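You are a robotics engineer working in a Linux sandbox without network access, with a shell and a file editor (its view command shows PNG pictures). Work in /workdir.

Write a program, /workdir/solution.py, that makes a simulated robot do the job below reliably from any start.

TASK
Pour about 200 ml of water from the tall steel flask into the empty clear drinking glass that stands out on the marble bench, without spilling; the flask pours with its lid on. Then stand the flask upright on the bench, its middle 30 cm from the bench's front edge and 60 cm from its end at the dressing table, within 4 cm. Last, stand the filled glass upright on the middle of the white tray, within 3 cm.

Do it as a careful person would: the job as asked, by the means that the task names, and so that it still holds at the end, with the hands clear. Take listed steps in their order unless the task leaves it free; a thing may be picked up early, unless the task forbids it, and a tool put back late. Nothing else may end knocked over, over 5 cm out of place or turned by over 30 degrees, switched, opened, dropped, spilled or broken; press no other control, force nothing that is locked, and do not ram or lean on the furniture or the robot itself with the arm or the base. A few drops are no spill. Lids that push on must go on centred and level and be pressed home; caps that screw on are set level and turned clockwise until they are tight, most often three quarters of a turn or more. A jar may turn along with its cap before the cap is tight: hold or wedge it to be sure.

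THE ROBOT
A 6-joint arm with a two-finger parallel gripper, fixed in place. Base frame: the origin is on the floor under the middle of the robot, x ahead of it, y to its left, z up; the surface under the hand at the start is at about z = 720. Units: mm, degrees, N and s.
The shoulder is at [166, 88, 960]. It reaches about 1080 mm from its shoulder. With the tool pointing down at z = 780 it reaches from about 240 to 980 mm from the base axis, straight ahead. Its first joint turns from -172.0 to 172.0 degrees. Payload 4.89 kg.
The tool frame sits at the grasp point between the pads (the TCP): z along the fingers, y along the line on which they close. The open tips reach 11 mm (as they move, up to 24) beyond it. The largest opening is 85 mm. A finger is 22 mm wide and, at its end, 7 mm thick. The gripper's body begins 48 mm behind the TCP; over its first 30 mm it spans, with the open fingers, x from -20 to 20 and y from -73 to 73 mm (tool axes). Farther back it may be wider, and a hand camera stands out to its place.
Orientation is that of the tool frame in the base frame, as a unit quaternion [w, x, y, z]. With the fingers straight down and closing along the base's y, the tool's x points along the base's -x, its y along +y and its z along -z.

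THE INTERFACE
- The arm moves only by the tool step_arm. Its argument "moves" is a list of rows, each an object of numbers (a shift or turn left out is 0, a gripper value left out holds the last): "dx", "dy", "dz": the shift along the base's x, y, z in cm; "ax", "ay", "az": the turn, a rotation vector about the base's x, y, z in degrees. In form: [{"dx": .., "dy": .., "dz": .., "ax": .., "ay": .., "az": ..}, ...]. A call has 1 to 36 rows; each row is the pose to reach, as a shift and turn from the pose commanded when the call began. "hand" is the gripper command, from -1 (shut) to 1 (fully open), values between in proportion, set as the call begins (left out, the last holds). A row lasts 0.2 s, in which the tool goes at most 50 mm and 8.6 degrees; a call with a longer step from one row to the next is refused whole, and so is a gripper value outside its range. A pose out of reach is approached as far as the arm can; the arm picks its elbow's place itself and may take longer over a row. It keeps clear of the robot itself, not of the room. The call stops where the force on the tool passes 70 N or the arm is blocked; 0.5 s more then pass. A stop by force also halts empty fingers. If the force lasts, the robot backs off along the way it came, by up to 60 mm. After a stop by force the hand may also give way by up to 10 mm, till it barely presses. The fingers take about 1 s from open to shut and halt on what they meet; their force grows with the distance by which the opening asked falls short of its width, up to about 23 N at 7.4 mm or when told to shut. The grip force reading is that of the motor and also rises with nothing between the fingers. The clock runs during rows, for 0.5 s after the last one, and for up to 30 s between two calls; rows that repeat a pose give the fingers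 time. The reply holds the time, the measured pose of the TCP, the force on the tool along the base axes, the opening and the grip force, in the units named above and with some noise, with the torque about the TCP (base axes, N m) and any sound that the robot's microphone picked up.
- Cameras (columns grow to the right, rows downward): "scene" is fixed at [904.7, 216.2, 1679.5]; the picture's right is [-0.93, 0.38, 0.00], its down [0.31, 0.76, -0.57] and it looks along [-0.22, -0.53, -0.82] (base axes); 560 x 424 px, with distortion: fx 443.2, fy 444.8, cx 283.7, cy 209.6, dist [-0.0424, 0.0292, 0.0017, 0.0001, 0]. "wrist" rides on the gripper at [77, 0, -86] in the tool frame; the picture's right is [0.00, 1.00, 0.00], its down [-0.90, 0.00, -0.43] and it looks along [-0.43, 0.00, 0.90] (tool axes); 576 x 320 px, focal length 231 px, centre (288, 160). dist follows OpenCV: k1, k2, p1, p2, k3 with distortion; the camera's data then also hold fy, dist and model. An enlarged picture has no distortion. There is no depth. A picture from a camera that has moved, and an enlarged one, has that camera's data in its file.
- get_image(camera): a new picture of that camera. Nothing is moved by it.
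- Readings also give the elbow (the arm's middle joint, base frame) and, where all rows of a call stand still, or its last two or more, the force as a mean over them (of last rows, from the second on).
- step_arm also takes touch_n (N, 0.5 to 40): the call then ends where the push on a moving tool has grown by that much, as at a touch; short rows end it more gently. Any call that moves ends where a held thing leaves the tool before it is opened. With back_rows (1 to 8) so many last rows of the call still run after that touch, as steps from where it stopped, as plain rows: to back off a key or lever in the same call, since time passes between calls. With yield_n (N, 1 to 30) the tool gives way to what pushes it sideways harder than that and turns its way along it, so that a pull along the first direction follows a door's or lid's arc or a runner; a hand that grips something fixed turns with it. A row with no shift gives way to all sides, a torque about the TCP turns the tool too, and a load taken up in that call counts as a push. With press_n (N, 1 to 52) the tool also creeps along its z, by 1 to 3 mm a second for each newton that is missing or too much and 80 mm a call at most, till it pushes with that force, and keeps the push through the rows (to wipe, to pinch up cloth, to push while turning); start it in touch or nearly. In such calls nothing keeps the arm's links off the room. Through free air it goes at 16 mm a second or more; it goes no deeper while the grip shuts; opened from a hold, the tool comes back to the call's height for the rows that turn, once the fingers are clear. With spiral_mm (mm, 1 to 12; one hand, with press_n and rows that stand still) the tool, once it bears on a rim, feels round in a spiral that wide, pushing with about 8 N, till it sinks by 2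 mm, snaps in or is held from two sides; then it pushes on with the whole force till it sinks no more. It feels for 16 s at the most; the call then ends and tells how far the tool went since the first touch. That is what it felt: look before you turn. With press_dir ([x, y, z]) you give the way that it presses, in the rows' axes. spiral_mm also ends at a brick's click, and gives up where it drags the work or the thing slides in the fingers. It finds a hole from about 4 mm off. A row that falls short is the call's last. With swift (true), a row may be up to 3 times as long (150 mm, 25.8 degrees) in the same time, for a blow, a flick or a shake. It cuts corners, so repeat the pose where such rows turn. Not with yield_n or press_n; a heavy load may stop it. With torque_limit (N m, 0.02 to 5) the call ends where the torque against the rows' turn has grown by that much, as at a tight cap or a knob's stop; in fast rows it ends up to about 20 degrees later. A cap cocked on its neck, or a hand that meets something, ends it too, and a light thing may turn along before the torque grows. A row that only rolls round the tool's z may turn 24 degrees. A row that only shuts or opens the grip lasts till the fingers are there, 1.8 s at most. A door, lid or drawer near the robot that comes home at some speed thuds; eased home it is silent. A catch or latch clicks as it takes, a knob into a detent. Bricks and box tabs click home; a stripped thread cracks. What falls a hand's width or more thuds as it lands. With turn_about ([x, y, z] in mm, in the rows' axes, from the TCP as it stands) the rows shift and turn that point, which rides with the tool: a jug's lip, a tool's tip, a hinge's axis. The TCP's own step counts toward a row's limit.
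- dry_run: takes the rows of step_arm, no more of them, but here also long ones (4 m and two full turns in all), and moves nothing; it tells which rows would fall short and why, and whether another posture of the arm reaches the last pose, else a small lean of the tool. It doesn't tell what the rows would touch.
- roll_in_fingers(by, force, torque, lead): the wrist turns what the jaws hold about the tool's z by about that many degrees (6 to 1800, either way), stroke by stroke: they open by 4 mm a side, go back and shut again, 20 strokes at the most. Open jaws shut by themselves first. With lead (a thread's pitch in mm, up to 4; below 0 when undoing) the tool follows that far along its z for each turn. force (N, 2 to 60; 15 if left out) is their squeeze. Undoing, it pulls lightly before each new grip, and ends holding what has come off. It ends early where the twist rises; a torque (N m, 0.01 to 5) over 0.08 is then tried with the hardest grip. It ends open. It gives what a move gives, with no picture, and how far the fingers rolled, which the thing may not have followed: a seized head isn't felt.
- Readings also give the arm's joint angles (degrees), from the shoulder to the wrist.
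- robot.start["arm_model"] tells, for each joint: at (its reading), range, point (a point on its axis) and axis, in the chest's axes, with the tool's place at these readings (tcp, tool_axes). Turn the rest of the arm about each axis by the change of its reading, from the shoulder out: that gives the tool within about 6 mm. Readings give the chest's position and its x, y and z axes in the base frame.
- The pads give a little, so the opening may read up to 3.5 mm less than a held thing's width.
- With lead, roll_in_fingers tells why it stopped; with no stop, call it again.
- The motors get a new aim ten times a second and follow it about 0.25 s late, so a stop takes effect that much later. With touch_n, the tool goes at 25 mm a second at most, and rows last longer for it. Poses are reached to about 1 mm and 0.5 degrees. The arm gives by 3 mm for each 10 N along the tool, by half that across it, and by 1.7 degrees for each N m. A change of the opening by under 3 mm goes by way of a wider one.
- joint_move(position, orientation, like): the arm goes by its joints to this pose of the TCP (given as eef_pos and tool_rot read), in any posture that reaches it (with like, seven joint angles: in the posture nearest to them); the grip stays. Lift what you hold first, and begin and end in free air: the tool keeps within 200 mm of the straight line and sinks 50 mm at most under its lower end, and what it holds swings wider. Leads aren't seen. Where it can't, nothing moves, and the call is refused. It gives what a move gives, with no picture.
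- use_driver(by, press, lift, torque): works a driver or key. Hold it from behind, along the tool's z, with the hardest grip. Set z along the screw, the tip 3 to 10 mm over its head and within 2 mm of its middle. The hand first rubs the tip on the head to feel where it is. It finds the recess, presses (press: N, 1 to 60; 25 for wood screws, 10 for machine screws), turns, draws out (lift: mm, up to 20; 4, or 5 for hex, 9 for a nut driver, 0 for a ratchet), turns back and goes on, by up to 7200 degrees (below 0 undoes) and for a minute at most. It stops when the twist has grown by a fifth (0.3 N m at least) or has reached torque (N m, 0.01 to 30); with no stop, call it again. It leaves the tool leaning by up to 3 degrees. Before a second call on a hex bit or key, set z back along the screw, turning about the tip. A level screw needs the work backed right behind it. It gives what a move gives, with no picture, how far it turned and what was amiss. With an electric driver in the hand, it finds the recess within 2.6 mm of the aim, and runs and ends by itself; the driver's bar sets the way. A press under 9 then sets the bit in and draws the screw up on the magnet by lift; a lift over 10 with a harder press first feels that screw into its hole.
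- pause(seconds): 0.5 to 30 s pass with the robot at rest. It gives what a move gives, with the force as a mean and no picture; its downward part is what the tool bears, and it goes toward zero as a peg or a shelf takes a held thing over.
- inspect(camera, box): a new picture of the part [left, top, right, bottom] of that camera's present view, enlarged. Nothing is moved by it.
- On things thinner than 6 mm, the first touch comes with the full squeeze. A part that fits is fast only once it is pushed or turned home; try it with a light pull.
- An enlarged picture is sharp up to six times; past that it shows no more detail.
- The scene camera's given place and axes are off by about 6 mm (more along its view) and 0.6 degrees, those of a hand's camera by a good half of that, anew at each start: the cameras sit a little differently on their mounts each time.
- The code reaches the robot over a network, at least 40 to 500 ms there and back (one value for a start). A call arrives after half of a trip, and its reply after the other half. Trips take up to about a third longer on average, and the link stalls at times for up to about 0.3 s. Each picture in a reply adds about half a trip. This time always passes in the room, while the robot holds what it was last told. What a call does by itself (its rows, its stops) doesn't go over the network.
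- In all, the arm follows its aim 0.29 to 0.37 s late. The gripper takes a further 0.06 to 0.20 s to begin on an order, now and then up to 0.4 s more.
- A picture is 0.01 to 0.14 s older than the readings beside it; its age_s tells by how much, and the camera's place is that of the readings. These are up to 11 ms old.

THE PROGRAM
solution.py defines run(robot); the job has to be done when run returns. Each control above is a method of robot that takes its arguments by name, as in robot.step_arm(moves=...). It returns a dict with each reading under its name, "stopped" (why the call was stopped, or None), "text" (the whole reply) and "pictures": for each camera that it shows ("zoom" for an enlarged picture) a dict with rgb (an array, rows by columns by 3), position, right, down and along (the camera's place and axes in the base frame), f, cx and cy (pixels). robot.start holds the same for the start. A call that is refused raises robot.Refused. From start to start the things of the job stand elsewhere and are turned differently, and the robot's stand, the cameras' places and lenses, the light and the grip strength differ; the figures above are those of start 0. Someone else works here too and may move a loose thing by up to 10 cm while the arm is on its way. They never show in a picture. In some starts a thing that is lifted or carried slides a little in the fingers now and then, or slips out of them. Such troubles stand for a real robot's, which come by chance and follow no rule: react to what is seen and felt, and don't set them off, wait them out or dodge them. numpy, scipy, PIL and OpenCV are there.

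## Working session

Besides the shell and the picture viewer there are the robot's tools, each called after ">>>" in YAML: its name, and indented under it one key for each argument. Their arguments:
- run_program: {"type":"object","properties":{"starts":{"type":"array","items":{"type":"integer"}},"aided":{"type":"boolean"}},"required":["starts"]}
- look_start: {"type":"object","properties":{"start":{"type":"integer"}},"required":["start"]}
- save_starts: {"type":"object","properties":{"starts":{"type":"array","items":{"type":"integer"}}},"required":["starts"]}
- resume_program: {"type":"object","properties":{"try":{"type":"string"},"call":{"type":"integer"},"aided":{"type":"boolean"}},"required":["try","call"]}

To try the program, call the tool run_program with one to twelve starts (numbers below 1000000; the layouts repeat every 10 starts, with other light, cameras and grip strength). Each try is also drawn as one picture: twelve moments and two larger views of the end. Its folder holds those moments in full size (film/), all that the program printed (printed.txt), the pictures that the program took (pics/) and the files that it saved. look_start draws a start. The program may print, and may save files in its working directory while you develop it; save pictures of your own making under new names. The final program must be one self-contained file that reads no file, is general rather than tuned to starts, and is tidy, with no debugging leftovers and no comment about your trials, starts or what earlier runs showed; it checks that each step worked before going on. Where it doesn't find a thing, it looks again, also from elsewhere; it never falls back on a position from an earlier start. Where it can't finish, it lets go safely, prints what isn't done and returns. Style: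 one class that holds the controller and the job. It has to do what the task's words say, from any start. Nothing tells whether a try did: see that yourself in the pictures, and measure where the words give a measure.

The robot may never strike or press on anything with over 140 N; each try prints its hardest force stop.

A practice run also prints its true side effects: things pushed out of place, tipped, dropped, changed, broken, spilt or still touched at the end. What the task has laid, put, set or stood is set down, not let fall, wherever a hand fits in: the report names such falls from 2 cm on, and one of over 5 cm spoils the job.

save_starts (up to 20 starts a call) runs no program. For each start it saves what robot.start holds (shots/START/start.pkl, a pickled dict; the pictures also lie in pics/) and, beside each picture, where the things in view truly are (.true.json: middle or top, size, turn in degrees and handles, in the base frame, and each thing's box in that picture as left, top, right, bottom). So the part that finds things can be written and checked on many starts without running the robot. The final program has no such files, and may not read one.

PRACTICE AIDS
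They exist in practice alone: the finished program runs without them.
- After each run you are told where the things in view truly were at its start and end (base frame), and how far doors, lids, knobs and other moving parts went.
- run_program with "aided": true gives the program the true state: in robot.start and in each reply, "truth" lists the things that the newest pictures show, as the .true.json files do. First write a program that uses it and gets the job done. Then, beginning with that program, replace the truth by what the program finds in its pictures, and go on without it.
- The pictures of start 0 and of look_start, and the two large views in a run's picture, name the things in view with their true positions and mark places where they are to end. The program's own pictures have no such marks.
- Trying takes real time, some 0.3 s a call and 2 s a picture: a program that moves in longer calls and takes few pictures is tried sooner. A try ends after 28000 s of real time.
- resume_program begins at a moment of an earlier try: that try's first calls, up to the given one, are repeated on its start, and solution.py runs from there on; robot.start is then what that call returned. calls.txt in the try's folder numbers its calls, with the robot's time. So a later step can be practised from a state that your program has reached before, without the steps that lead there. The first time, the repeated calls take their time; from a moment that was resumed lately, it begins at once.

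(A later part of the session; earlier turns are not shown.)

```bash
cd /workdir; cp dev/solution_v052.py solution.py; ls runs | tail -2; grep -v -E "get_image|inspect" runs/053_start116/log.txt | cut -c1-190 | head -260
```

```text
052_start121
053_start116
#1 t2 step_arm 8 {'hand': 1.0} p [491.4, -269.4, 1229.6] F [-0.7, 0.1, -0.3] M [0.03, 0.01, -0.01] w 85.5 q5 90 q6 -47  
#2 t5 step_arm 11  p [484.9, -120.6, 1230.0] F [-0.3, 0.1, -0.3] M [0.01, -0.02, 0.01] w 85.5 q5 93 q6 32  
      look None: flask [ 820.  -554.2  -75. ] tilt 0 glass [660.0, -117.0, 786.0] 0
#4 t9 step_arm 13  p [257.1, -427.5, 1230.5] F [0.3, -0.2, -0.2] M [0.01, 0.02, 0.01] w 85.5 q5 85 q6 -70  
      look None: flask [ 820.  -554.2  -75. ] tilt 0 glass [660.0, -117.0, 786.0] 0
#6 t13 joint_move   p [546.4, -292.5, 1279.8] F [-0.8, -0.4, 0.1] M [0.03, -0.03, -0.02] w 85.5 q5 -61 q6 0  
#7 t16 step_arm 10  p [370.3, -445.8, 1228.9] F [-0.5, 0.2, 0.7] M [-0.01, -0.01, -0.02] w 85.5 q5 -78 q6 -9  
      look None: flask [ 820.  -554.2  -75. ] tilt 0 glass [660.0, -117.0, 786.0] 0
#10 t20 step_arm 12  p [503.2, -395.9, 1230.3] F [0.0, 0.0, 0.2] M [-0.02, -0.02, -0.07] w 85.5 q5 -39 q6 -76  
      look None: flask [ 820.  -554.2  -75. ] tilt 0 glass [660.0, -117.0, 786.0] 0
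#13 t24 step_arm 17  p [656.5, -71.8, 1229.5] F [0.8, -0.7, 0.7] M [-0.01, -0.02, -0.01] w 85.5 q5 -130 q6 56  
      look None: flask [ 820.  -554.2  -75. ] tilt 0 glass [660.0, -117.0, 786.0] 0
#16 t27 step_arm 10  p [551.1, -98.8, 1230.5] F [-0.3, -0.8, 0.3] M [0.03, 0.0, 0.04] w 85.5 q5 -68 q6 -17  
      look None: flask [ 820.  -554.2  -75. ] tilt 0 glass [660.0, -117.0, 786.0] 0
      cal 1106 0.75 {'wrist': array([-0.5, -0.4,  6.1, -0.2, -0.3,  0.2]), 'scene': array([ 3.3,  2.7, -0.1, -0.5,  0.2, -0. ])} bench [749.7 261.7 225.6]
      cal 1610 0.69 {'wrist': array([ 0.2, -0.3,  5.8, -0.2, -0.3,  0.2]), 'scene': array([ 3.8,  2.1,  0.1, -0.6,  0.2,  0. ])} bench [749.7 261.7 225.6]
      find flask [ 817.1 -555.4  285.1] near None score 3.83/6.37 cpu 3.7 ('err', array([ -3. ,  -1.2, 360.1]))
      find glass [ 658.2 -117.4    0. ] near None score 5.30/8.42 cpu 4.2 ('err', array([-1.8, -0.4,  0. ]))
      find tray [ 931.4 -269.1  139.1] near None score 6.58/8.79 cpu 1.5 ('err', array([ -1.6,   0.9, 180.1]))
<< plan_hook (1, -30)
<< plan_push (45.0, (180.0, 66.0, 281.0, 10.0, 25.0, (26.0, 40.0)), 20.0)
#19 t43 step_arm 7 {'hand': -1.0} p [551.2, -98.8, 1230.5] F [0.11, 0.0, -0.12] M [0.0, -0.03, 0.01] w 0.0 q5 -68 q6 -17  
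#20 t45 step_arm 6  p [551.1, -99.2, 1229.5] F [-0.1, 0.5, -0.5] M [-0.01, 0.0, -0.01] w 0.0 q5 -56 q6 -0  
#21 t49 step_arm 13  p [666.7, -483.4, 1149.2] F [0.8, -0.1, -0.6] M [0.02, 0.02, 0.01] w 0.0 q5 -30 q6 -90  
      look flask: flask [ 820.  -554.2  -75. ] tilt 0 glass [660.0, -117.0, 786.0] 0
      find flask [ 817.4 -555.4  285.7] near [ 817.1 -555.4  285.1] score 0.60/1.11 cpu 0.7 ('err', array([ -2.6,  -1.2, 360.7]))
<< still_there True
#24 t56 step_arm 8 {'touch_n': 4.0} p [665.7, -483.7, 1001.3] F [0.0, -0.6, 0.2] M [0.03, -0.01, 0.02] w 0.0 q5 -30 q6 -90  
      look flask: flask [ 820.  -554.2  -75. ] tilt 0 glass [660.0, -117.0, 786.0] 0
      find flask [ 817.8 -552.9  299.1] near [ 817.4 -555.4  285.7] score 0.52/1.02 cpu 0.7 ('err', array([ -2.2,   1.4, 374.1]))
>> search ('flask',)
#27 t59 step_arm 4  p [666.7, -483.5, 1150.2] F [-0.2, -0.1, 0.0] M [-0.03, -0.01, -0.01] w 0.0 q5 -30 q6 -90  
#28 t63 step_arm 14  p [648.4, -491.4, 1190.0] F [0.3, 0.4, 0.7] M [0.0, -0.02, 0.02] w 0.0 q5 -47 q6 -0  
#29 t65 step_arm 9  p [649.1, -491.4, 1190.4] F [-0.4, 0.1, -0.1] M [-0.05, -0.01, 0.01] w 0.0 q5 -54 q6 -20  
      look flask: flask [ 820.  -554.2  -75. ] tilt 0 glass [660.0, -117.0, 786.0] 0
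#32 t67 step_arm 4  p [648.6, -491.1, 1190.1] F [0.2, 0.3, 0.4] M [0.02, 0.01, 0.01] w 0.0 q5 -47 q6 0  
#33 t69 step_arm 6  p [727.9, -397.4, 1190.6] F [0.5, -0.4, -0.3] M [-0.03, 0.01, 0.01] w 0.0 q5 -117 q6 0  
#34 t72 step_arm 9  p [727.8, -396.6, 1189.6] F [-0.6, 0.0, -0.3] M [0.01, 0.02, -0.01] w 0.0 q5 -114 q6 12  
      look flask: flask [ 820.  -554.2  -75. ] tilt 0 glass [660.0, -117.0, 786.0] 0
      find flask [ 817.9 -552.8  286.6] near [ 817.8 -552.9  299.1] score 0.95/2.00 cpu 1.4 ('err', array([ -2.1,   1.4, 361.6]))
<< search None
<< still_there False
<< plan_hook (1, -30)
<< plan_push (45.0, (180.0, 66.0, 281.0, 10.0, 25.0, (26.0, 40.0)), 20.0)
#37 t77 step_arm 7 {'hand': -1.0} p [727.4, -396.5, 1189.9] F [0.04, -0.01, -0.25] M [0.02, 0.02, 0.04] w 0.0 q5 -114 q6 12  
#38 t78 step_arm 4  p [727.9, -396.6, 1190.0] F [0.2, -1.0, -0.2] M [-0.03, 0.0, -0.02] w 0.0 q5 -118 q6 -0  
#39 t82 step_arm 16  p [666.0, -485.6, 1150.6] F [0.7, 0.0, -0.3] M [-0.02, 0.01, -0.02] w 0.0 q5 -28 q6 -90  
      look flask: flask [ 820.  -554.2  -75. ] tilt 0 glass [660.0, -117.0, 786.0] 0
      find flask [ 817.6 -555.9  285.4] near [ 817.9 -552.8  286.6] score 0.59/1.13 cpu 0.8 ('err', array([ -2.5,  -1.7, 360.4]))
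<< still_there True
#42 t90 step_arm 8 {'touch_n': 4.0} p [666.5, -486.1, 1000.6] F [-0.7, -0.3, 0.3] M [-0.05, -0.03, 0.05] w 0.0 q5 -28 q6 -90  
<< still_there True
#43 t92 step_arm 6  p [707.1, -488.9, 1000.8] F [0.3, 0.1, 0.4] M [0.01, 0.01, 0.0] w 0.0 q5 -33 q6 -90  
#44 t98 step_arm 23 {'touch_n': 12.0} p [769.8, -489.7, 1000.5] F [-1.7, -1.2, -1.0] M [0.02, -0.03, -0.01] w 0.0 q5 -41 q6 -90  
#45 t103 step_arm 23 {'touch_n': 12.0} p [814.2, -465.1, 1001.1] F [-1.7, 2.1, 0.9] M [0.01, -0.01, 0.03] w 0.0 q5 -75 q6 -90  
#46 t106 step_arm 11  p [745.2, -426.2, 1001.2] F [0.0, 0.0, -0.6] M [0.02, 0.0, 0.03] w 0.0 q5 -73 q6 -90  
#47 t109 step_arm 7 {'hand': 1.0} p [745.2, -426.2, 1001.2] F [-0.07, -0.08, 0.01] M [0.0, -0.01, -0.01] w 85.2 q5 -73 q6 -90  
>> search ('flask',)
#48 t111 step_arm 4  p [744.8, -425.4, 1148.3] F [-0.3, 0.0, -0.3] M [0.01, 0.01, -0.02] w 85.2 q5 -73 q6 -90  
#49 t114 step_arm 13  p [648.5, -494.8, 1189.6] F [0.4, 1.1, 0.1] M [-0.02, 0.02, 0.0] w 85.2 q5 -47 q6 -0  
#50 t117 step_arm 9  p [648.4, -494.9, 1189.7] F [0.1, 0.4, -0.4] M [-0.02, 0.0, 0.02] w 85.2 q5 -53 q6 -20  
      look flask: flask [ 837.9 -542.  -101. ] tilt 0 glass [660.0, -117.0, 786.0] 0
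#53 t119 step_arm 4  p [648.1, -494.9, 1189.7] F [-0.6, 0.2, 1.1] M [0.0, -0.01, -0.01] w 85.2 q5 -47 q6 0  
#54 t121 step_arm 6  p [727.5, -399.8, 1190.5] F [-0.6, -0.4, -0.3] M [0.02, -0.01, 0.0] w 85.2 q5 -117 q6 0  
#55 t123 step_arm 9  p [727.6, -400.3, 1190.2] F [0.2, -0.3, 0.4] M [0.01, -0.02, -0.01] w 85.2 q5 -114 q6 12  
      look flask: flask [ 837.9 -542.  -101. ] tilt 0 glass [660.0, -117.0, 786.0] 0
      find flask [ 835.8 -540.9  258.6] near [ 817.6 -555.9  260.4] score 1.30/3.09 cpu 1.5 ('err', array([ -2.2,   1.1, 359.6]))
<< search None
<< plan_hook (1, -10)
<< plan_push (45.0, (180.0, 66.0, 281.0, 10.0, 25.0, (26.0, 40.0)), 20.0)
#58 t130 step_arm 7 {'hand': -1.0} p [727.5, -400.3, 1190.4] F [-0.09, 0.09, -0.15] M [0.0, 0.0, 0.02] w 0.1 q5 -114 q6 12  
#59 t131 step_arm 4  p [727.7, -399.9, 1190.7] F [0.5, 0.7, -0.2] M [0.01, -0.01, 0.01] w 0.1 q5 -117 q6 0  
#60 t135 step_arm 14  p [733.2, -410.0, 1149.6] F [-0.2, 0.3, 0.4] M [0.0, -0.01, -0.01] w 0.1 q5 -76 q6 -90  
      look flask: flask [ 837.9 -542.  -101. ] tilt 0 glass [660.0, -117.0, 786.0] 0
      find flask [ 835.8 -539.8  258.3] near [ 835.8 -540.9  258.6] score 0.61/1.13 cpu 0.6 ('err', array([ -2.2,   2.2, 359.3]))
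<< still_there True
#63 t142 step_arm 8 {'touch_n': 4.0} p [733.1, -410.0, 1001.7] F [-0.3, -0.8, -1.1] M [-0.01, 0.0, 0.0] w 0.1 q5 -76 q6 -90  
      look flask: flask [ 837.9 -542.  -101. ] tilt 0 glass [660.0, -117.0, 786.0] 0
      find flask [ 835.3 -539.8  258.2] near [ 835.8 -539.8  258.3] score 0.52/0.91 cpu 0.6 ('err', array([ -2.6,   2.2, 359.2]))
<< still_there True
#66 t145 step_arm 5  p [767.6, -428.9, 1000.9] F [-0.3, -0.3, 0.0] M [0.01, 0.0, -0.02] w 0.1 q5 -78 q6 -90  
#67 t153 step_arm 36 {'touch_n': 12.0} p [851.7, -455.4, 1000.7] F [-1.5, 1.0, 0.5] M [-0.01, 0.0, 0.04] w 0.1 q5 -102 q6 -90  
#68 t156 step_arm 11  p [797.1, -397.8, 1001.0] F [0.1, -1.4, 0.5] M [0.01, 0.0, 0.01] w 0.1 q5 -103 q6 -90  
#69 t159 step_arm 7 {'hand': 1.0} p [797.1, -397.8, 1001.1] F [0.08, 0.05, -0.12] M [0.01, 0.05, -0.03] w 85.1 q5 -103 q6 -90  
>> search ('flask',)
#70 t161 step_arm 4  p [796.8, -399.1, 1149.5] F [0.8, 0.4, -0.5] M [-0.01, -0.03, 0.03] w 85.1 q5 -103 q6 -90  
#71 t164 step_arm 13  p [697.9, -424.5, 1190.3] F [-0.1, 0.0, 0.1] M [0.0, -0.01, -0.02] w 85.1 q5 -85 q6 0  
#72 t167 step_arm 9  p [697.4, -424.0, 1190.2] F [-0.4, -0.1, 0.1] M [0.03, -0.01, -0.02] w 85.1 q5 -85 q6 -2  
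      look flask: flask [ 849.9 -538.4 -117. ] tilt 0 glass [660.0, -117.0, 786.0] 0
      look flask: flask [ 849.9 -538.4 -117. ] tilt 0 glass [660.0, -117.0, 786.0] 0
      find flask [ 848.  -536.5  241.8] near [ 835.3 -539.8  243.2] score 1.56/3.68 cpu 1.4 ('err', array([ -1.9,   1.8, 358.8]))
<< search None
<< plan_hook (1, 0)
>> take ('flask',)
#77 t172 step_arm 7 {'hand': 0.2941176470588236} p [697.4, -424.1, 1190.1] F [-0.04, -0.11, -0.01] M [0.01, 0.03, -0.02] w 55.1 q5 -85 q6 -2  
#78 t173 step_arm 4  p [697.4, -424.1, 1190.5] F [0.2, -0.3, 0.9] M [0.0, -0.04, -0.02] w 55.1 q5 -84 q6 -0  
#79 t177 step_arm 13  p [729.6, -563.0, 1149.8] F [0.0, 0.0, 0.8] M [0.01, -0.02, -0.02] w 55.1 q5 -62 q6 90  
      look flask: flask [ 849.9 -538.4 -117. ] tilt 0 glass [660.0, -117.0, 786.0] 0
      find flask [ 848.  -538.6  241.8] near [ 848.  -536.5  241.8] score 0.78/1.42 cpu 0.7 ('err', array([ -1.9,  -0.3, 358.8]))
<< still_there True
#82 t187 step_arm 11 {'touch_n': 4.0} p [729.9, -563.2, 932.5] F [0.0, -0.1, -0.2] M [0.01, -0.01, 0.0] w 55.1 q5 -62 q6 90  
      look flask: flask [ 849.9 -538.4 -117. ] tilt 0 glass [660.0, -117.0, 786.0] 0
      find flask [ 847.  -538.6  241.8] near [ 848.  -538.6  241.8] score 0.79/1.57 cpu 0.5 ('err', array([ -2.9,  -0.2, 358.8]))
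<< still_there True
#85 t190 step_arm 5  p [759.0, -580.5, 932.0] F [0.2, -0.4, -0.1] M [-0.02, -0.01, -0.03] w 55.1 q5 -63 q6 90  
      look flask: flask [ 849.9 -538.4 -117. ] tilt 0 glass [660.0, -117.0, 786.0] 0
      find flask [ 847.5 -538.5  241.8] near [ 847.  -538.6  241.8] score 0.76/1.40 cpu 0.6 ('err', array([ -2.5,  -0.1, 358.8]))
<< still_there True
#88 t192 step_arm 1  p [759.9, -581.8, 932.1] F [0.4, -0.7, -0.2] M [0.0, 0.01, 0.01] w 55.1 q5 -63 q6 90  
#89 t197 step_arm 22 {'touch_n': 2.0} p [816.8, -613.0, 932.0] F [0.1, 0.8, 0.4] M [-0.01, 0.01, 0.02] w 55.1 q5 -66 q6 90  
#90 t204 step_arm 7 {'hand': 1.0} p [818.1, -613.2, 931.8] F [0.05, -0.09, 0.45] M [0.02, 0.18, -0.06] w 75.3 q5 -66 q6 90  
#91 t207 step_arm 11  p [817.7, -613.4, 960.4] F [-0.5, -0.6, -18.2] M [-1.18, 0.52, -0.02] w 75.3 q5 -66 q6 88  
#92 t210 pause  {'seconds': 2.0} p [817.7, -613.3, 960.2] F [0.19, 0.01, -17.57] M [-1.22, 0.52, -0.04] w 75.3 q5 -66 q6 88  
<< take True
<< plan_pour (np.float64(89.66666666666666), np.float64(340.0))
#93 t213 step_arm 10  p [819.2, -613.3, 1145.5] F [-0.4, -0.4, -17.7] M [-1.27, 0.48, -0.03] w 75.3 q5 -66 q6 88  
#94 t218 step_arm 20  p [616.9, -276.5, 1147.8] F [-0.2, 0.8, -17.7] M [-1.26, 0.32, 0.03] w 75.3 q5 -59 q6 88  
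#95 t219 step_arm 3  p [616.3, -276.7, 1096.8] F [0.4, 0.2, -17.2] M [-1.2, 0.34, -0.01] w 75.3 q5 -59 q6 88  
      look glass: flask [ 636.  -202.5 -109. ] tilt 3 real tilt 3.1 cmd 0.0 tip(tool) [-156.   -77.8   -8.4] tip-rim: along -5.8 side 5.7 up 315.9 poured 0 glass [660.0, -117.0, 786.0] 0
      find glass [ 658.9 -117.5    0. ] near [ 658.2 -117.4    0. ] score 0.72/1.00 cpu 0.1 ('err', array([-1.1, -0.5,  0. ]))
<< spout_over_glass True
#97 t226 step_arm 31  p [619.7, -266.9, 1010.3] F [-0.4, -0.3, -17.5] M [0.7, -0.36, 0.0] w 75.3 q5 -60 q6 31  
#98 t230 pause  {'seconds': 3.0} p [619.7, -266.9, 1010.2] F [-0.01, 0.04, -17.64] M [0.6, -0.34, -0.02] w 75.3 q5 -60 q6 31  
#99 t250 pause  {'seconds': 20.0} p [619.7, -266.9, 1010.3] F [0.0, -0.01, -17.79] M [0.64, -0.39, -0.04] w 75.3 q5 -60 q6 31  
      look glass: flask [ 608.  -271.2 -105. ] tilt 59 real tilt 59.4 cmd 60.0 tip(tool) [-156.4  -77.8  -11.3] tip-rim: along -7.1 side 1.5 up 64.9 poured 0 glass [660.0, -117.0, 786.0] 0
      find glass [ 658.9 -116.7    0. ] near [ 658.2 -117.4    0. ] score 0.72/1.00 cpu 0.1 ('err', array([-1.1,  0.3,  0. ]))
<< spout_over_glass True
#101 t256 step_arm 21  p [627.2, -250.8, 991.1] F [-0.3, 1.0, -17.3] M [0.8, -0.47, 0.01] w 75.3 q5 -63 q6 22  
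#102 t259 pause  {'seconds': 3.0} p [627.1, -250.9, 991.0] F [0.0, -0.02, -17.55] M [0.81, -0.46, 0.04] w 75.3 q5 -63 q6 22  
#103 t265 pause  {'seconds': 5.0} p [627.1, -250.8, 991.0] F [-0.03, -0.01, -17.76] M [0.82, -0.48, -0.03] w 75.3 q5 -63 q6 22  
      look glass: flask [ 610.2 -268.  -102. ] tilt 69 real tilt 68.9 cmd 70.2 tip(tool) [-157.4  -77.7  -13.3] tip-rim: along -6.3 side 2.0 up 21.8 poured 3 glass [660.0, -117.0, 786.0] 0
      find glass [ 658.7 -117.4    0. ] near [ 658.2 -117.4    0. ] score 0.66/0.92 cpu 0.1 ('err', array([-1.3, -0.4,  0. ]))
<< spout_over_glass True
#105 t266 step_arm 3  p [627.0, -249.6, 992.0] F [-0.3, -0.7, -17.5] M [0.87, -0.49, 0.01] w 75.3 q5 -63 q6 21  
#106 t270 pause  {'seconds': 3.0} p [627.0, -249.7, 992.1] F [0.11, 0.13, -17.82] M [0.85, -0.46, -0.02] w 75.3 q5 -63 q6 21  
#107 t276 pause  {'seconds': 5.0} p [627.0, -249.7, 992.1] F [0.03, 0.07, -17.75] M [0.85, -0.44, 0.02] w 75.3 q5 -63 q6 21  
      look glass: flask [ 608.9 -268.  -101. ] tilt 70 real tilt 69.9 cmd 71.2 tip(tool) [-156.9  -78.3  -14.7] tip-rim: along -7.7 side 0.6 up 20.5 poured 4 glass [660.0, -117.0, 786.0] 0
      find glass [ 658.7 -117.4    0. ] near [ 658.2 -117.4    0. ] score 0.65/0.92 cpu 0.1 ('err', array([-1.3, -0.4,  0. ]))
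<< spout_over_glass True
#109 t277 step_arm 3  p [627.0, -246.9, 993.9] F [0.0, 0.6, -17.5] M [0.85, -0.51, 0.0] w 75.3 q5 -63 q6 20  
#110 t281 pause  {'seconds': 3.0} p [626.9, -246.9, 993.9] F [0.08, -0.12, -17.66] M [0.91, -0.49, 0.0] w 75.3 q5 -63 q6 20  
#111 t286 pause  {'seconds': 5.0} p [626.9, -246.9, 993.9] F [0.03, -0.04, -17.67] M [0.84, -0.49, 0.01] w 75.3 q5 -63 q6 20  
      look glass: flask [ 606.4 -266.9  -99. ] tilt 71 real tilt 71.0 cmd 72.3 tip(tool) [-157.   -77.6  -15.6] tip-rim: along -7.7 side -1.8 up 19.9 poured 12 glass [660.0, -117.0, 786.0] 0
      find glass [ 658.9 -116.7    0. ] near [ 658.2 -117.4    0. ] score 0.65/0.92 cpu 0.1 ('err', array([-1.1,  0.3,  0. ]))
<< spout_over_glass True
#113 t288 step_arm 2  p [628.0, -245.2, 995.6] F [-1.0, -0.1, -17.5] M [0.85, -0.5, 0.0] w 75.3 q5 -64 q6 19  
#114 t291 pause  {'seconds': 3.0} p [628.0, -245.2, 995.7] F [0.13, 0.14, -17.83] M [0.85, -0.51, -0.01] w 75.3 q5 -64 q6 19  
#115 t297 pause  {'seconds': 5.0} p [628.0, -245.2, 995.7] F [0.0, 0.01, -17.7] M [0.86, -0.52, 0.02] w 75.3 q5 -64 q6 19  
      look glass: flask [ 607.1 -265.8  -98. ] tilt 72 real tilt 72.0 cmd 73.3 tip(tool) [-156.6  -78.2  -17.1] tip-rim: along -7.7 side -2.2 up 19.7 poured 9 glass [660.0, -117.0, 786.0] 0
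      find glass [ 658.7 -117.4    0. ] near [ 658.2 -117.4    0. ] score 0.63/0.92 cpu 0.1 ('err', array([-1.3, -0.4,  0. ]))
<< spout_over_glass True
#117 t299 step_arm 3  p [628.5, -244.2, 998.7] F [0.0, -0.2, -16.7] M [0.88, -0.5, -0.01] w 75.3 q5 -64 q6 18  
#118 t302 pause  {'seconds': 3.0} p [628.5, -244.2, 998.7] F [-0.01, 0.23, -17.42] M [0.88, -0.53, 0.0] w 75.3 q5 -64 q6 18  
#119 t308 pause  {'seconds': 5.0} p [628.5, -244.2, 998.7] F [0.09, 0.0, -17.44] M [0.89, -0.49, -0.01] w 75.3 q5 -64 q6 18  
      look glass: flask [ 606.6 -266.8  -96. ] tilt 73 real tilt 72.6 cmd 74.4 tip(tool) [-156.2  -78.4  -17. ] tip-rim: along -8.6 side -2.6 up 21.2 poured 36 glass [660.0, -117.0, 786.0] 0
      find glass [ 658.7 -117.4    0. ] near [ 658.2 -117.4    0. ] score 0.66/0.92 cpu 0.1 ('err', array([-1.3, -0.4,  0. ]))
<< spout_over_glass True
#121 t309 step_arm 2  p [629.8, -241.7, 1000.5] F [0.2, 0.3, -17.5] M [0.83, -0.49, 0.03] w 75.3 q5 -64 q6 17  
#122 t313 pause  {'seconds': 3.0} p [629.9, -241.9, 1000.9] F [0.09, -0.18, -16.9] M [0.82, -0.48, -0.02] w 75.3 q5 -64 q6 16  
#123 t319 pause  {'seconds': 5.0} p [629.9, -241.9, 1000.9] F [-0.05, -0.01, -16.64] M [0.82, -0.5, 0.03] w 75.3 q5 -64 q6 16  
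      look glass: flask [ 606.1 -264.7  -94. ] tilt 74 real tilt 73.8 cmd 75.3 tip(tool) [-156.4  -79.2  -17.9] tip-rim: along -7.7 side -3.2 up 20.9 poured 117 glass [660.0, -117.0, 786.0] 
      find glass [ 658.7 -117.4    0. ] near [ 658.2 -117.4    0. ] score 0.65/0.92 cpu 0.1 ('err', array([-1.3, -0.4,  0. ]))
<< spout_over_glass True
#125 t320 step_arm 3  p [631.4, -239.2, 1003.2] F [-0.6, -0.5, -17.0] M [0.83, -0.47, -0.02] w 75.3 q5 -65 q6 15  
#126 t324 pause  {'seconds': 3.0} p [631.4, -239.3, 1003.3] F [0.06, 0.08, -16.37] M [0.81, -0.46, 0.01] w 75.3 q5 -65 q6 15  
#127 t334 pause  {'seconds': 10.0} p [631.4, -239.3, 1003.3] F [0.02, -0.05, -16.09] M [0.84, -0.48, 0.03] w 75.3 q5 -65 q6 15  
      look glass: flask [ 607.1 -263.7  -94. ] tilt 75 real tilt 74.9 cmd 76.4 tip(tool) [-156.6  -79.1  -18.1] tip-rim: along -7.4 side -2.4 up 20.8 poured 173 glass [660.0, -117.0, 786.0] 
      find glass [ 658.7 -117.4    0. ] near [ 658.2 -117.4    0. ] score 0.59/0.92 cpu 0.1 ('err', array([-1.3, -0.4,  0. ]))
<< spout_over_glass True
#129 t336 step_arm 1  p [631.9, -238.4, 1004.6] F [0.0, -0.3, -15.9] M [0.82, -0.51, -0.02] w 75.3 q5 -65 q6 15  
#130 t339 pause  {'seconds': 3.0} p [631.9, -238.4, 1004.5] F [0.11, -0.03, -15.9] M [0.83, -0.5, 0.0] w 75.3 q5 -65 q6 15  
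#131 t350 pause  {'seconds': 10.0} p [631.9, -238.4, 1004.5] F [-0.01, 0.01, -15.84] M [0.81, -0.46, -0.01] w 75.3 q5 -65 q6 15  
#132 t354 step_arm 17  p [620.4, -270.1, 1009.6] F [-0.1, 0.4, -14.7] M [0.49, -0.31, -0.03] w 75.3 q5 -60 q6 31  
#133 t358 pause  {'seconds': 3.0} p [620.4, -270.1, 1009.5] F [0.05, -0.07, -15.79] M [0.52, -0.38, -0.01] w 75.3 q5 -60 q6 31  
#134 t378 pause  {'seconds': 20.0} p [620.4, -270.1, 1009.5] F [-0.08, -0.02, -15.85] M [0.54, -0.38, 0.02] w 75.3 q5 -60 q6 31  
#135 t385 step_arm 31  p [616.5, -279.3, 1095.1] F [0.2, 0.5, -15.3] M [-1.15, 0.23, -0.01] w 75.3 q5 -58 q6 88  
<< plan_stand (45.0, array([ 545.9, -380.7,  240. ]))
#136 t387 step_arm 3  p [616.8, -279.2, 1146.9] F [0.0, 0.4, -15.6] M [-1.17, 0.23, 0.02] w 75.3 q5 -58 q6 88  
#137 t390 step_arm 11  p [513.6, -454.9, 1147.4] F [-0.2, -0.3, -16.9] M [-1.13, 0.44, 0.03] w 75.3 q5 -47 q6 88  
      look glass: flask [ 543.5 -381.1 -115. ] tilt 2 real tilt 2.0 cmd 0.0 tip(tool) [-156.   -79.5  -17.3] tip-rim: along -207.2 side 24.6 up 369.5 poured 198 glass [660.0, -117.0, 786.0] 
      find glass [ 658.7 -118.2    0. ] near [ 658.2 -117.4    0. ] score 0.72/1.00 cpu 0.1 ('err', array([-1.3, -1.2,  0. ]))
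<< still_there True
#140 t398 step_arm 10 {'touch_n': 4.0} p [514.0, -455.3, 961.4] F [0.7, 0.2, -15.9] M [-1.09, 0.43, -0.02] w 75.3 q5 -47 q6 88  
      look glass: flask [ 543.5 -381.1 -115. ] tilt 2 real tilt 2.0 cmd 0.0 tip(tool) [-155.9  -79.3  -18.7] tip-rim: along -207.3 side 23.5 up 183.0 poured 198 glass [660.0, -117.0, 786.0] 
      find glass [ 658.7 -118.2    0. ] near [ 658.7 -118.2    0. ] score 0.71/1.00 cpu 0.2 ('err', array([-1.3, -1.2,  0. ]))
<< still_there True
>> set_down ()
#143 t400 pause  {'seconds': 1.0} p [513.9, -455.4, 961.4] F [0.02, -0.03, -15.79] M [-1.1, 0.46, 0.02] w 75.3 q5 -47 q6 88  
#144 t401 step_arm 1  p [513.9, -455.4, 961.4] F [-0.8, 0.0, -15.7] M [-1.13, 0.42, -0.01] w 75.3 q5 -47 q6 88  
#145 t407 step_arm 27 {'touch_n': np.float64(9.473999999999998)} p [512.5, -458.3, 933.0] F [-0.5, -1.4, -3.5] M [0.06, -0.05, 0.02] w 75.3 q5 -47 q6 90 STOP stopped in row 26: the force on 
#146 t409 pause  {'seconds': 1.0} p [512.3, -458.3, 932.8] F [-1.02, -2.11, -2.15] M [0.08, -0.01, 0.07] w 75.3 q5 -47 q6 90  
#147 t412 step_arm 7 {'hand': 0.2941176470588236} p [512.6, -457.3, 932.6] F [-0.19, -0.51, -0.09] M [0.0, -0.01, 0.03] w 54.7 q5 -47 q6 90  
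#148 t412 step_arm 1  p [512.6, -457.3, 932.6] F [0.5, 0.4, -1.2] M [0.01, -0.02, 0.0] w 54.7 q5 -47 q6 89  
#149 t414 pause  {'seconds': 1.0} p [512.6, -457.3, 932.6] F [0.04, 0.21, -0.27] M [-0.02, 0.02, 0.02] w 54.7 q5 -47 q6 89  
#150 t422 step_arm 34 {'touch_n': 1.5} p [426.4, -408.0, 933.3] F [-0.4, -0.2, -0.6] M [0.02, 0.0, -0.03] w 54.7 q5 -34 q6 89  
<< set_down None
      look flask: flask [ 542.5 -383.1 -115. ] tilt 0 glass [660.0, -117.0, 786.0] 0
      find flask [ 541.3 -383.2  243.9] near [ 545.9 -380.7  240. ] score 0.79/1.44 cpu 0.6 ('err', array([ -1.2,  -0. , 358.9]))
<< still_there True
      look tray: flask [ 542.5 -383.1 -115. ] tilt 0 glass [660.0, -117.0, 786.0] 0
      find tray [ 931.4 -270.5  139.1] near [ 931.4 -269.1  139.1] score 0.75/1.00 cpu 0.1 ('err', array([ -1.6,  -0.5, 180.1]))
<< still_there True
>> take ('glass',)
#155 t426 step_arm 7 {'hand': 1.0} p [426.5, -408.0, 933.3] F [0.1, 0.08, -0.05] M [-0.04, 0.0, 0.01] w 84.8 q5 -34 q6 89  
#156 t428 step_arm 6  p [425.7, -407.6, 1151.2] F [-0.1, 0.1, 0.4] M [0.02, -0.01, 0.02] w 84.8 q5 -34 q6 89  
#157 t432 step_arm 13  p [568.2, -89.6, 1150.1] F [0.5, 0.5, -1.3] M [0.0, -0.02, -0.01] w 84.8 q5 -80 q6 -1  
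      look glass: flask [ 542.5 -383.1 -115. ] tilt 0 glass [660.0, -117.0, 786.0] 0
      find glass [ 658.7 -118.2    0. ] near [ 658.7 -118.2    0. ] score 0.72/1.00 cpu 0.1 ('err', array([-1.3, -1.2,  0. ]))
<< still_there True
#160 t443 step_arm 13 {'touch_n': 4.0} p [567.2, -88.9, 900.7] F [0.1, 0.1, 0.3] M [0.03, -0.01, 0.03] w 84.8 q5 -81 q6 -3  
      look glass: flask [ 542.5 -383.1 -115. ] tilt 0 glass [660.0, -117.0, 786.0] 0
      find glass [ 658.7 -116.8    0. ] near [ 658.7 -118.2    0. ] score 1.24/2.00 cpu 0.1 ('err', array([-1.3,  0.2,  0. ]))
<< still_there True
#163 t445 step_arm 5  p [599.7, -99.5, 891.4] F [-0.4, -0.1, 0.6] M [-0.01, 0.0, 0.01] w 84.8 q5 -82 q6 -3  
      look glass: flask [ 542.5 -383.1 -115. ] tilt 0 glass [660.0, -117.0, 786.0] 0
      find glass [ 659.5 -117.5    0. ] near [ 658.7 -116.8    0. ] score 1.27/2.00 cpu 0.1 ('err', array([-0.5, -0.5,  0. ]))
<< still_there True
#166 t449 step_arm 12  p [600.1, -95.4, 800.1] F [-0.4, -0.6, 0.5] M [0.02, 0.0, 0.01] w 84.8 q5 -83 q6 -3  
#167 t454 step_arm 22 {'touch_n': 2.0} p [659.4, -117.0, 783.4] F [-0.3, -0.2, -0.7] M [0.01, 0.01, 0.02] w 84.8 q5 -84 q6 -2  
#168 t457 step_arm 7 {'hand': -1.0} p [659.3, -117.0, 783.4] F [-0.07, 0.15, 0.06] M [0.03, -0.02, -0.02] w 64.2 q5 -84 q6 -2  
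#169 t460 step_arm 11  p [659.8, -118.0, 815.8] F [-0.7, 0.0, -3.2] M [0.01, 0.02, -0.01] w 64.2 q5 -84 q6 -2  
#170 t462 pause  {'seconds': 2.0} p [659.7, -118.0, 815.7] F [0.03, 0.2, -4.01] M [-0.01, 0.0, -0.02] w 64.2 q5 -84 q6 -2  
<< take True
<< plan_serve (45.0, array([ 931.4, -270.5,  788. ,  310. ,   15. ,    0. ]))
#171 t464 step_arm 3 {'touch_n': 2.0} p [670.4, -124.1, 815.4] F [0.8, -0.3, -3.7] M [0.04, 0.0, 0.01] w 64.2 q5 -86 q6 -2  
#172 t466 step_arm 6 {'touch_n': 2.0} p [693.2, -136.8, 815.5] F [0.9, 0.2, -4.0] M [0.0, -0.01, -0.02] w 64.2 q5 -90 q6 -1  
#173 t467 step_arm 3 {'touch_n': 2.0} p [704.2, -142.5, 815.6] F [0.9, -0.3, -4.3] M [-0.01, 0.03, -0.01] w 64.2 q5 -91 q6 -1  
#174 t469 step_arm 6 {'touch_n': 2.0} p [726.7, -156.1, 815.8] F [0.5, 0.3, -3.6] M [0.02, 0.01, 0.01] w 64.2 q5 -94 q6 0  
#175 t470 step_arm 3 {'touch_n': 2.0} p [738.6, -162.2, 815.4] F [0.4, 0.3, -4.7] M [-0.01, 0.01, -0.01] w 64.2 q5 -96 q6 1  
#176 t472 step_arm 6 {'touch_n': 2.0} p [761.3, -174.7, 815.2] F [0.4, 0.5, -3.7] M [-0.01, -0.02, -0.02] w 64.2 q5 -100 q6 2  
#177 t474 step_arm 3 {'touch_n': 2.0} p [772.0, -180.9, 815.8] F [0.4, -0.5, -2.6] M [-0.01, 0.01, 0.01] w 64.2 q5 -101 q6 2  
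#178 t476 step_arm 6 {'touch_n': 2.0} p [795.4, -194.4, 815.7] F [0.3, -0.5, -4.3] M [0.01, 0.02, -0.03] w 64.2 q5 -104 q6 3  
#179 t477 step_arm 3 {'touch_n': 2.0} p [806.3, -200.3, 815.0] F [0.4, -0.1, -4.4] M [0.02, 0.01, -0.02] w 64.2 q5 -105 q6 3  
#180 t479 step_arm 6 {'touch_n': 2.0} p [829.2, -213.3, 814.9] F [-0.1, -0.3, -4.1] M [0.0, -0.02, 0.01] w 64.2 q5 -108 q6 4  
#181 t481 step_arm 3 {'touch_n': 2.0} p [840.3, -220.1, 815.4] F [0.7, 0.3, -3.7] M [0.02, 0.01, -0.03] w 64.2 q5 -110 q6 5  
#182 t482 step_arm 6 {'touch_n': 2.0} p [863.2, -233.1, 815.3] F [-1.2, 0.6, -4.2] M [0.02, 0.04, 0.0] w 64.2 q5 -113 q6 6  
#183 t484 step_arm 3 {'touch_n': 2.0} p [874.4, -239.8, 815.9] F [-0.7, -0.3, -3.7] M [0.04, 0.01, 0.01] w 64.2 q5 -114 q6 6  
#184 t486 step_arm 6 {'touch_n': 2.0} p [897.2, -252.0, 815.4] F [-0.3, 1.3, -4.1] M [0.01, -0.01, -0.01] w 64.2 q5 -117 q6 7  
#185 t487 step_arm 3 {'touch_n': 2.0} p [908.0, -258.1, 814.9] F [0.3, -0.6, -4.6] M [0.01, 0.02, 0.02] w 64.2 q5 -118 q6 8  
#186 t489 step_arm 6 {'touch_n': 2.0} p [931.1, -271.1, 815.2] F [0.3, -0.2, -3.9] M [0.01, -0.02, 0.0] w 64.2 q5 -121 q6 8  
<< carry_glass True
      look tray: flask [ 542.5 -383.1 -115. ] tilt 0 glass [932.0, -272.0, 818.0] 0
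      find tray [ 931.4 -270.9  139.1] near [ 931.4 -270.5  139.1] score 0.44/0.58 cpu 0.1 ('err', array([ -1.6,  -0.9, 180.1]))
<< bring_glass None
>> set_down ()
#189 t491 pause  {'seconds': 1.0} p [931.1, -271.1, 815.2] F [0.07, -0.02, -3.7] M [-0.01, 0.01, 0.01] w 64.2 q5 -121 q6 8  
#190 t496 step_arm 27 {'touch_n': np.float64(2.22)} p [931.7, -270.9, 787.5] F [-1.1, 0.3, -1.8] M [-0.01, -0.05, -0.04] w 64.2 q5 -121 q6 8 STOP stopped in row 22: the force on the tool cha
#191 t498 pause  {'seconds': 1.0} p [931.8, -271.0, 787.6] F [-0.26, 0.13, -3.86] M [-0.03, -0.01, -0.02] w 64.2 q5 -121 q6 8  
#192 t499 step_arm 1  p [931.2, -270.9, 787.5] F [0.3, -0.3, -1.9] M [0.05, -0.01, -0.01] w 64.2 q5 -121 q6 8  
#193 t500 pause  {'seconds': 1.0} p [930.9, -270.9, 787.4] F [0.73, -0.09, -1.05] M [0.02, 0.0, 0.02] w 64.2 q5 -121 q6 8  
#194 t503 step_arm 7 {'hand': 1.0} p [930.9, -270.9, 786.6] F [-0.03, 0.13, -0.16] M [-0.03, 0.03, 0.02] w 84.8 q5 -121 q6 8  
#195 t504 step_arm 1  p [930.9, -270.9, 786.6] F [0.25, -0.35, 0.1] M [0.0, 0.0, 0.02] w 84.8 q5 -121 q6 8  
#196 t506 pause  {'seconds': 1.0} p [930.9, -271.0, 786.6] F [-0.01, 0.03, -0.16] M [0.0, -0.02, -0.01] w 84.8 q5 -121 q6 8  
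#197 t513 step_arm 34 {'touch_n': 1.5} p [868.9, -197.0, 812.4] F [0.2, -0.1, 0.9] M [-0.01, 0.01, -0.01] w 84.8 q5 -126 q6 10  
<< set_down None
>> search ('glass',)
#198 t516 step_arm 9  p [869.0, -196.8, 1151.5] F [0.2, 0.5, 1.0] M [0.01, 0.0, 0.01] w 84.8 q5 -127 q6 -1  
#199 t517 step_arm 3  p [792.3, -155.1, 1189.8] F [0.0, -0.1, -0.7] M [0.01, 0.0, 0.02] w 84.8 q5 -116 q6 -1  
#200 t520 step_arm 9  p [793.1, -155.3, 1190.1] F [0.2, -0.6, 0.2] M [0.01, 0.0, 0.0] w 84.8 q5 -112 q6 10  
      look glass: flask [ 542.5 -383.1 -115. ] tilt 0 glass [932.0, -272.0, 790.0] 0
```

```bash
cd /workdir/runs/052_start116; cut -c1-110 calls.txt | sed -n 1,128p | awk '{printf "%s | ", $0} NR%5==0{print ""}' | cut -c1-330; echo; ls pics | tr '\n' ' ' | cut -c1-3500; cat /workdir/dev/head.py | sed -n 1,120p
```

```text
1 2.4 s step_arm | 2 5.3 s step_arm | 3 5.5 s get_image | 4 8.9 s step_arm | 5 9.0 s get_image | 
6 13.2 s joint_move | 7 15.9 s step_arm | 8 16.0 s get_image | 9 16.2 s get_image | 10 19.4 s step_arm | 
11 19.6 s get_image | 12 19.7 s get_image | 13 24.0 s step_arm | 14 24.1 s get_image | 15 24.2 s get_image | 
16 27.1 s step_arm | 17 27.2 s get_image | 18 27.3 s get_image | 19 42.4 s step_arm | 20 44.4 s step_arm | 
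21 47.8 s step_arm | 22 47.9 s get_image | 23 48.0 s inspect | 24 55.4 s step_arm | 25 55.5 s get_image | 
26 55.7 s inspect | 27 58.0 s step_arm | 28 61.6 s step_arm | 29 64.2 s step_arm | 30 64.2 s get_image | 
31 64.4 s inspect | 32 66.1 s step_arm | 33 68.1 s step_arm | 34 70.6 s step_arm | 35 70.7 s get_image | 
36 70.9 s inspect | 37 75.3 s step_arm | 38 76.9 s step_arm | 39 80.9 s step_arm | 40 81.0 s get_image | 
41 81.2 s inspect | 42 88.7 s step_arm | 43 90.7 s step_arm | 44 96.1 s step_arm | 45 101.5 s step_arm | 
46 104.4 s step_arm | 47 107.8 s step_arm | 48 109.4 s step_arm | 49 112.8 s step_arm | 50 115.4 s step_arm | 
51 115.5 s get_image | 52 115.6 s inspect | 53 115.8 s get_image | 54 116.0 s inspect | 55 121.2 s step_arm | 
56 122.8 s step_arm | 57 126.2 s step_arm | 58 126.3 s get_image | 59 126.4 s inspect | 60 133.9 s step_arm | 
61 134.1 s get_image | 62 134.2 s inspect | 63 136.7 s step_arm | 64 140.1 s step_arm | 65 142.6 s step_arm | 
66 142.7 s get_image | 67 142.9 s inspect | 68 143.1 s get_image | 69 143.2 s inspect | 70 147.8 s step_arm | 
71 149.3 s step_arm | 72 152.7 s step_arm | 73 152.8 s get_image | 74 153.0 s inspect | 75 160.4 s step_arm | 
76 162.4 s step_arm | 77 170.4 s step_arm | 78 173.4 s step_arm | 79 176.6 s step_arm | 80 178.2 s step_arm | 
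81 181.6 s step_arm | 82 184.2 s step_arm | 83 184.3 s get_image | 84 184.4 s inspect | 85 184.6 s get_image | 
86 184.8 s inspect | 87 189.0 s step_arm | 88 190.6 s step_arm | 89 194.2 s step_arm | 90 194.3 s get_image | 
91 194.4 s inspect | 92 204.6 s step_arm | 93 204.7 s get_image | 94 204.8 s inspect | 95 207.2 s step_arm | 
96 207.3 s get_image | 97 207.4 s inspect | 98 209.0 s step_arm | 99 214.2 s step_arm | 100 221.2 s step_arm | 
101 224.1 s step_arm | 102 226.7 s pause | 103 228.3 s pause | 104 230.7 s step_arm | 105 236.4 s step_arm | 
106 238.0 s pause | 107 240.8 s step_arm | 108 243.2 s step_arm | 109 244.8 s pause | 110 245.7 s step_arm | 
111 247.3 s pause | 112 248.3 s step_arm | 113 249.9 s pause | 114 257.5 s step_arm | 115 259.6 s step_arm | 
116 263.0 s step_arm | 117 265.6 s step_arm | 118 265.7 s get_image | 119 265.8 s inspect | 120 267.5 s step_arm | 
121 269.5 s step_arm | 122 272.0 s step_arm | 123 272.1 s get_image | 124 272.3 s inspect | 125 276.0 s step_arm | 
126 277.6 s step_arm | 127 281.3 s step_arm | 128 281.4 s get_image | 

000_scene.json 000_scene.png 000_wrist.json 000_wrist.png 004_wrist.json 004_wrist.png 006_wrist.json 006_wrist.png 010_wrist.json 010_wrist.png 011_scene.json 011_scene.png 013_wrist.json 013_wrist.png 014_scene.json 014_scene.png 016_wrist.json 016_wrist.png 017_scene.json 017_scene.png 019_wrist.json 019_wrist.png 020_scene.json 020_scene.png 026_wrist.json 026_wrist.png 027_zoom.json 027_zoom.png 030_wrist.json 030_wrist.png 031_zoom.json 031_zoom.png 036_wrist.json 036_wrist.png 037_zoom.json 037_zoom.png 042_wrist.json 042_wrist.png 043_zoom.json 043_zoom.png 049_wrist.json 049_wrist.png 050_zoom.json 050_zoom.png 065_wrist.json 065_wrist.png 066_zoom.json 066_zoom.png 067_wrist.json 067_wrist.png 068_zoom.json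 068_zoom.png 073_wrist.json 073_wrist.png 074_zoom.json 074_zoom.png 077_wrist.json 077_wrist.png 078_zoom.json 078_zoom.png 083_wrist.json 083_wrist.png 084_zoom.json 084_zoom.png 085_wrist.json 085_wrist.png 086_zoom.json 086_zoom.png 091_wrist.json 091_wrist.png 092_zoom.json 092_zoom.png 104_wrist.json 104_wrist.png 105_zoom.json 105_zoom.png 106_wrist.json 106_wrist.png 107_zoom.json 107_zoom.png 112_wrist.json 112_wrist.png 113_zoom.json 113_zoom.png 116_wrist.json 116_wrist.png 117_zoom.json 117_zoom.png 119_wrist.json 119_wrist.png 120_zoom.json 120_zoom.png 145_wrist.json 145_wrist.png 146_zoom.json 146_zoom.png 150_wrist.json 150_wrist.png 151_zoom.json 151_zoom.png 156_wrist.json 156_wrist.png 157_zoom.json 157_zoom.png 159_wrist.json 159_wrist.png 160_zoom.json 160_zoom.png 162_wrist.json 162_wrist.png 163_zoom.json 163_zoom.png 176_wrist.json 176_wrist.png 177_zoom.json 177_zoom.png 182_wrist.json 182_wrist.png 183_zoom.json 183_zoom.png 187_wrist.json 187_wrist.png 188_zoom.json 188_zoom.png 191_wrist.json 191_wrist.png 192_zoom.json 192_zoom.png 194_wrist.json 194_wrist.png 195_zoom.json 195_zoom.png 223_wrist.json 223_wrist.png 224_zoom.json 224_zoom.png 228_wrist.json 228_wrist.png 229_zoom.json 229_zoom.png 233_wrist.json 233_wrist.png 234_zoom.json 234_zoom.png 237_wrist.json 237_wrist.png 238_zoom.json 238_zoom.png 240_wrist.json 240_wrist.png 241_zoom.json 241_zoom.png 251_zoom.json 251_zoom.png 256_zoom.json 256_zoom.png 260_zoom.json 260_zoom.png 264_zoom.json 264_zoom.png 269_zoom.json 269_zoom.png 273_zoom.json 273_zoom.png 277_zoom.json 277_zoom.png 282_zoom.json 282_zoom.png 286_zoom.json 286_zoom.png 291_zoom.json 291_zoom.png 299_zoom.json 299_zoom.png 310_wrist.json 310_wrist.png 311_zoom.json 311_zoom.png 313_wrist.json 313_wrist.png 314_zoom.json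 314_zoom.png 324_wrist.json 324_wrist.png 325_zoom.json 325_zoom.png 326_wrist.json 326_wrist.png 327_zoom.json 327_zoom.png 331_wrist.json 331_wrist.png 332_zoom.json 332_zoom.png 334_wrist.json 334_wrist.png 335_zoom.json 335_zoom.png 337_wrist.json 337_wrist.png 338_zoom.json 338_zoom.png 361_wrist.json 361_wrist.png 362_zoom.json 362_zoom.png 376_wrist.json 376_wrist.png 377_zoom.json 377_zoom.png 381_wrist.json 381_wrist.png 382_zoom.json 382_zoom.png 383_wrist.json 383_wrist.png 384_zoom.json 384_zoom.png 385_wrist.json 385_wrist.png 386_zoom.json 386_zoom.png 
"""Pour a glass of water from the flask, stand the flask at its place, put the glass on the tray.

The flask is too wide for the jaws and too heavy for a pinch on its handle, so both fingers go
through the handle's loop from the side and spread. It is poured by rolling the wrist, and the
water is measured by the weight that the flask loses.

A hand pose is [x, y, z, heading, pitch, roll] in mm and degrees. At pitch 0 and roll 0 the
fingers lie level along the heading, with the camera on top. A thing's place is [x, y, heading].
"""
import itertools

import cv2
import numpy as np
from scipy.optimize import least_squares
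from scipy.spatial.transform import Rotation, Slerp

UP = np.array([0.0, 0.0, 1.0])
BENCH_Z = 720.0

# The job. The flask's place is given along the bench from its end, and in from its front edge.
POUR_ML = 200.0
FLASK_PLACE = (600.0, 300.0)
ML_PER_NEWTON = 101.9

# The flask: heights above its foot, and distances from its axis towards the handle.
FLASK_RADIUS, LID_RADIUS = 57.0, 58.5
COLLAR_FOOT, COLLAR_TOP, LID_TOP = 236.0, 292.0, 314.0
LOOP_OUT, LOOP_UP, LOOP_DEPTH = 79.0, 212.0, 8.0     # where the TCP sits in the handle's loop
LIP_FROM_TCP = (155.0, 78.0)                         # of the held flask: towards the spout, and up
UPRIGHT_LEVER, LEAN_PER_MM = 76.5, 0.35              # its weight's lever in the hand tells how it leans
FLASK_MIDDLE_OUT = 7.0
ML_PER_DEGREE = 90.0                                 # the most that one more degree of tilt pours
DRY_TILT = 60.0                                      # nothing runs out at this tilt
# Parts by which it can be turned: bearing from the handle, distance, height, half width, longest
# stroke, and how far the flask walks outwards and sideways for each radian that it turns.
PUSH_PARTS = ((0.0, 88.0, 270.0, 12.5, 45.0, (35.0, 24.0)),
              (180.0, 66.0, 281.0, 10.0, 25.0, (26.0, 40.0)))

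GLASS_RADIUS, GLASS_HEIGHT = 35.0, 132.0
GLASS_TAPER = 0.09                                   # its width grows by so much for each mm of height
GLASS_GRIPS = ((15.0, 64.0), (0.0, 74.0), (30.0, 70.0))       # pitch of the hand, height of the grip
TRAY_HALF, TRAY_RIM, TRAY_FLOOR = (151.0, 118.0), 16.0, 4.0
OVER_RIM = (-55.0, 42.0)                             # so far from the tray's edge, the glass may meet the rim
LIFT = 32.0                                          # a thing is lifted so far off what it stands on
HITCH = 8.0                                          # and so much more to take it off the rim after a slide
OPENINGS = {"flask": (55.0, 85.0), "glass": (85.0, 0.0)}          # asked for to reach in, and to grip
GRIP_WIDTHS = {"flask": (68.0, 82.0), "glass": (58.0, 76.0)}      # least and most of a good grip
GRIP_PLAY = {"flask": 3.0, "glass": 0.8}             # an opening that grows by more tells of a slide
LEAST_WEIGHT = {"flask": 6.0, "glass": 1.2}
HEIGHTS = {"flask": LID_TOP, "glass": GLASS_HEIGHT, "tray": TRAY_RIM}

BENCH_SIZE = (1050.0, 780.0)                         # the part of it that is searched
END_SKEW = 0.035                                     # its end is not quite square to its front edge
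MOUNT_ERRORS = np.array([3.0, 3.0, 4.0, 0.35, 0.35, 0.35, 6.0, 6.0, 10.0, 0.6, 0.6, 0.6])     # wrist, scene
# The bars of the flask's handle, and its spout: middle, half length, half section.
FLASK_BARS = np.array([((99, 0, 216), (0, 0, 54), (4, 11.5, 0)), ((57, 0, 196), (0, 0, 32), (3, 12.5, 0)),
                       ((80, 0, 273), (12, 0, 0), (0, 11.5, 7)), ((80, 0, 154), (12, 0, 0), (0, 11.5, 5)),
                       ((-68, 0, 290), (4, 0, 0), (0, 12, 3))])
CLEAR_CONTRAST = {"tone": 0.6, "yellow": 0.2, "light": 0.08}       # of an edge, by what it shows in
CHANCE = 0.25                                        # the share of that which any texture may give
# Searching, in mm: the coarse grid's step and blur, then the blurs of the ever finer fits.
COARSE_SEARCH = {"flask": (10.0, 10.0), "glass": (3.0, 2.0), "tray": (24.0, 24.0)}
FINE_SEARCH = {"flask": (5.0, 3.0, 1.5), "glass": (2.0, 1.2), "tray": (14.0, 7.0, 3.5, 2.0)}
# Fixed furniture as boxes in the bench's frame: wall, dressing table, television stand and set.
FURNITURE = np.array([[(-3000, 790, -720), (3000, 3000, 3000)],
                      [(-3000, 230, -720), (-25, 3000, 320)],
                      [(950, 390, -720), (3000, 3000, 220)],
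                      [(1150, 200, -720), (3000, 3000, 900)]], float)

# The arm: where its first two axes meet, and its link lengths.
ARM_BASE = np.array([60.0, 0.0, 960.0])
UPPER_ARM, FOREARM, WRIST_SIDE, WRIST_LINK, TOOL_LENGTH = 425.0, 392.0, 134.0, 100.0, 242.0
JOINT_LIMITS = np.array([(-100, -80, 0, 20, -58, -163, -160), (100, 104, 0, 152, 260, 150, 160)], float)
FOLD_PER_MM = np.array([0, 0, 0, 0, 0, 0.22, 0])     # an open hand folds back less far towards the forearm
MOST_LEFT, MOST_BACK = 22.0, 12.0                    # turned and leaning past both, the upper arm meets the body
LEVEL_HAND = Rotation.from_matrix([[0, 0, 1], [0, -1, 0], [1, 0, 0]])
TRAVEL_Z = BENCH_Z + 430.0
FREE, LADEN, TILTING = (40, 7), (20, 3), (12, 2)     # speeds, in mm and degrees a row
NEAR, GENTLE, CREEP = (8, 2), (3, 1), (1.5, 1)
TIGHT, SAFE, AMPLE = 5.0, 15.0, 45.0                 # least, usual and best margin of a planned move
STAND_OFF = 100.0                                    # how far before a grip the hand comes down
LOOK_UP = {"flask": 0.0, "glass": 90.0}              # the last looks are from so much higher than the grip
HEADINGS = np.arange(0.0, 360.0, 10.0)
# Views over the bench: bearing and reach of the hand, its heading from that bearing, pitch, roll.
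SURVEY_Z = BENCH_Z + 510.0
STEEP_VIEWS = ((25, 500, -50, 85, 180), (-20, 500, 45, 85, 180))
SLANT_VIEWS = ((-22, 580, -10, 35, 0), (-10, 640, 25, 28, -35), (22, 660, -50, 35, 20), (18, 560, 0, 35, 0))


def unit(v):
    return v / np.maximum(np.linalg.norm(v, axis=-1, keepdims=True), 1e-9)


def bearing(degrees):
    """Level unit vectors for these headings."""
    a = np.radians(degrees)
    return np.stack([np.cos(a), np.sin(a), np.zeros_like(a)], -1)


def heading_of(v):
    return np.degrees(np.arctan2(v[..., 1], v[..., 0]))


def wrap(degrees, middle=0.0):
    return (degrees - middle + 180.0) % 360.0 - 180.0 + middle


def apart(a, b):
    return np.linalg.norm(a[:2] - b[:2])


def on_bench(xy, height=0.0):
    xy = np.asarray(xy, float)[..., :2]
    return np.concatenate([xy, np.full(xy.shape[:-1] + (1,), BENCH_Z + height)], -1)


def turn_of(poses):
    return Rotation.from_euler("ZYX", np.asarray(poses)[..., 3:], degrees=True) * LEVEL_HAND
```

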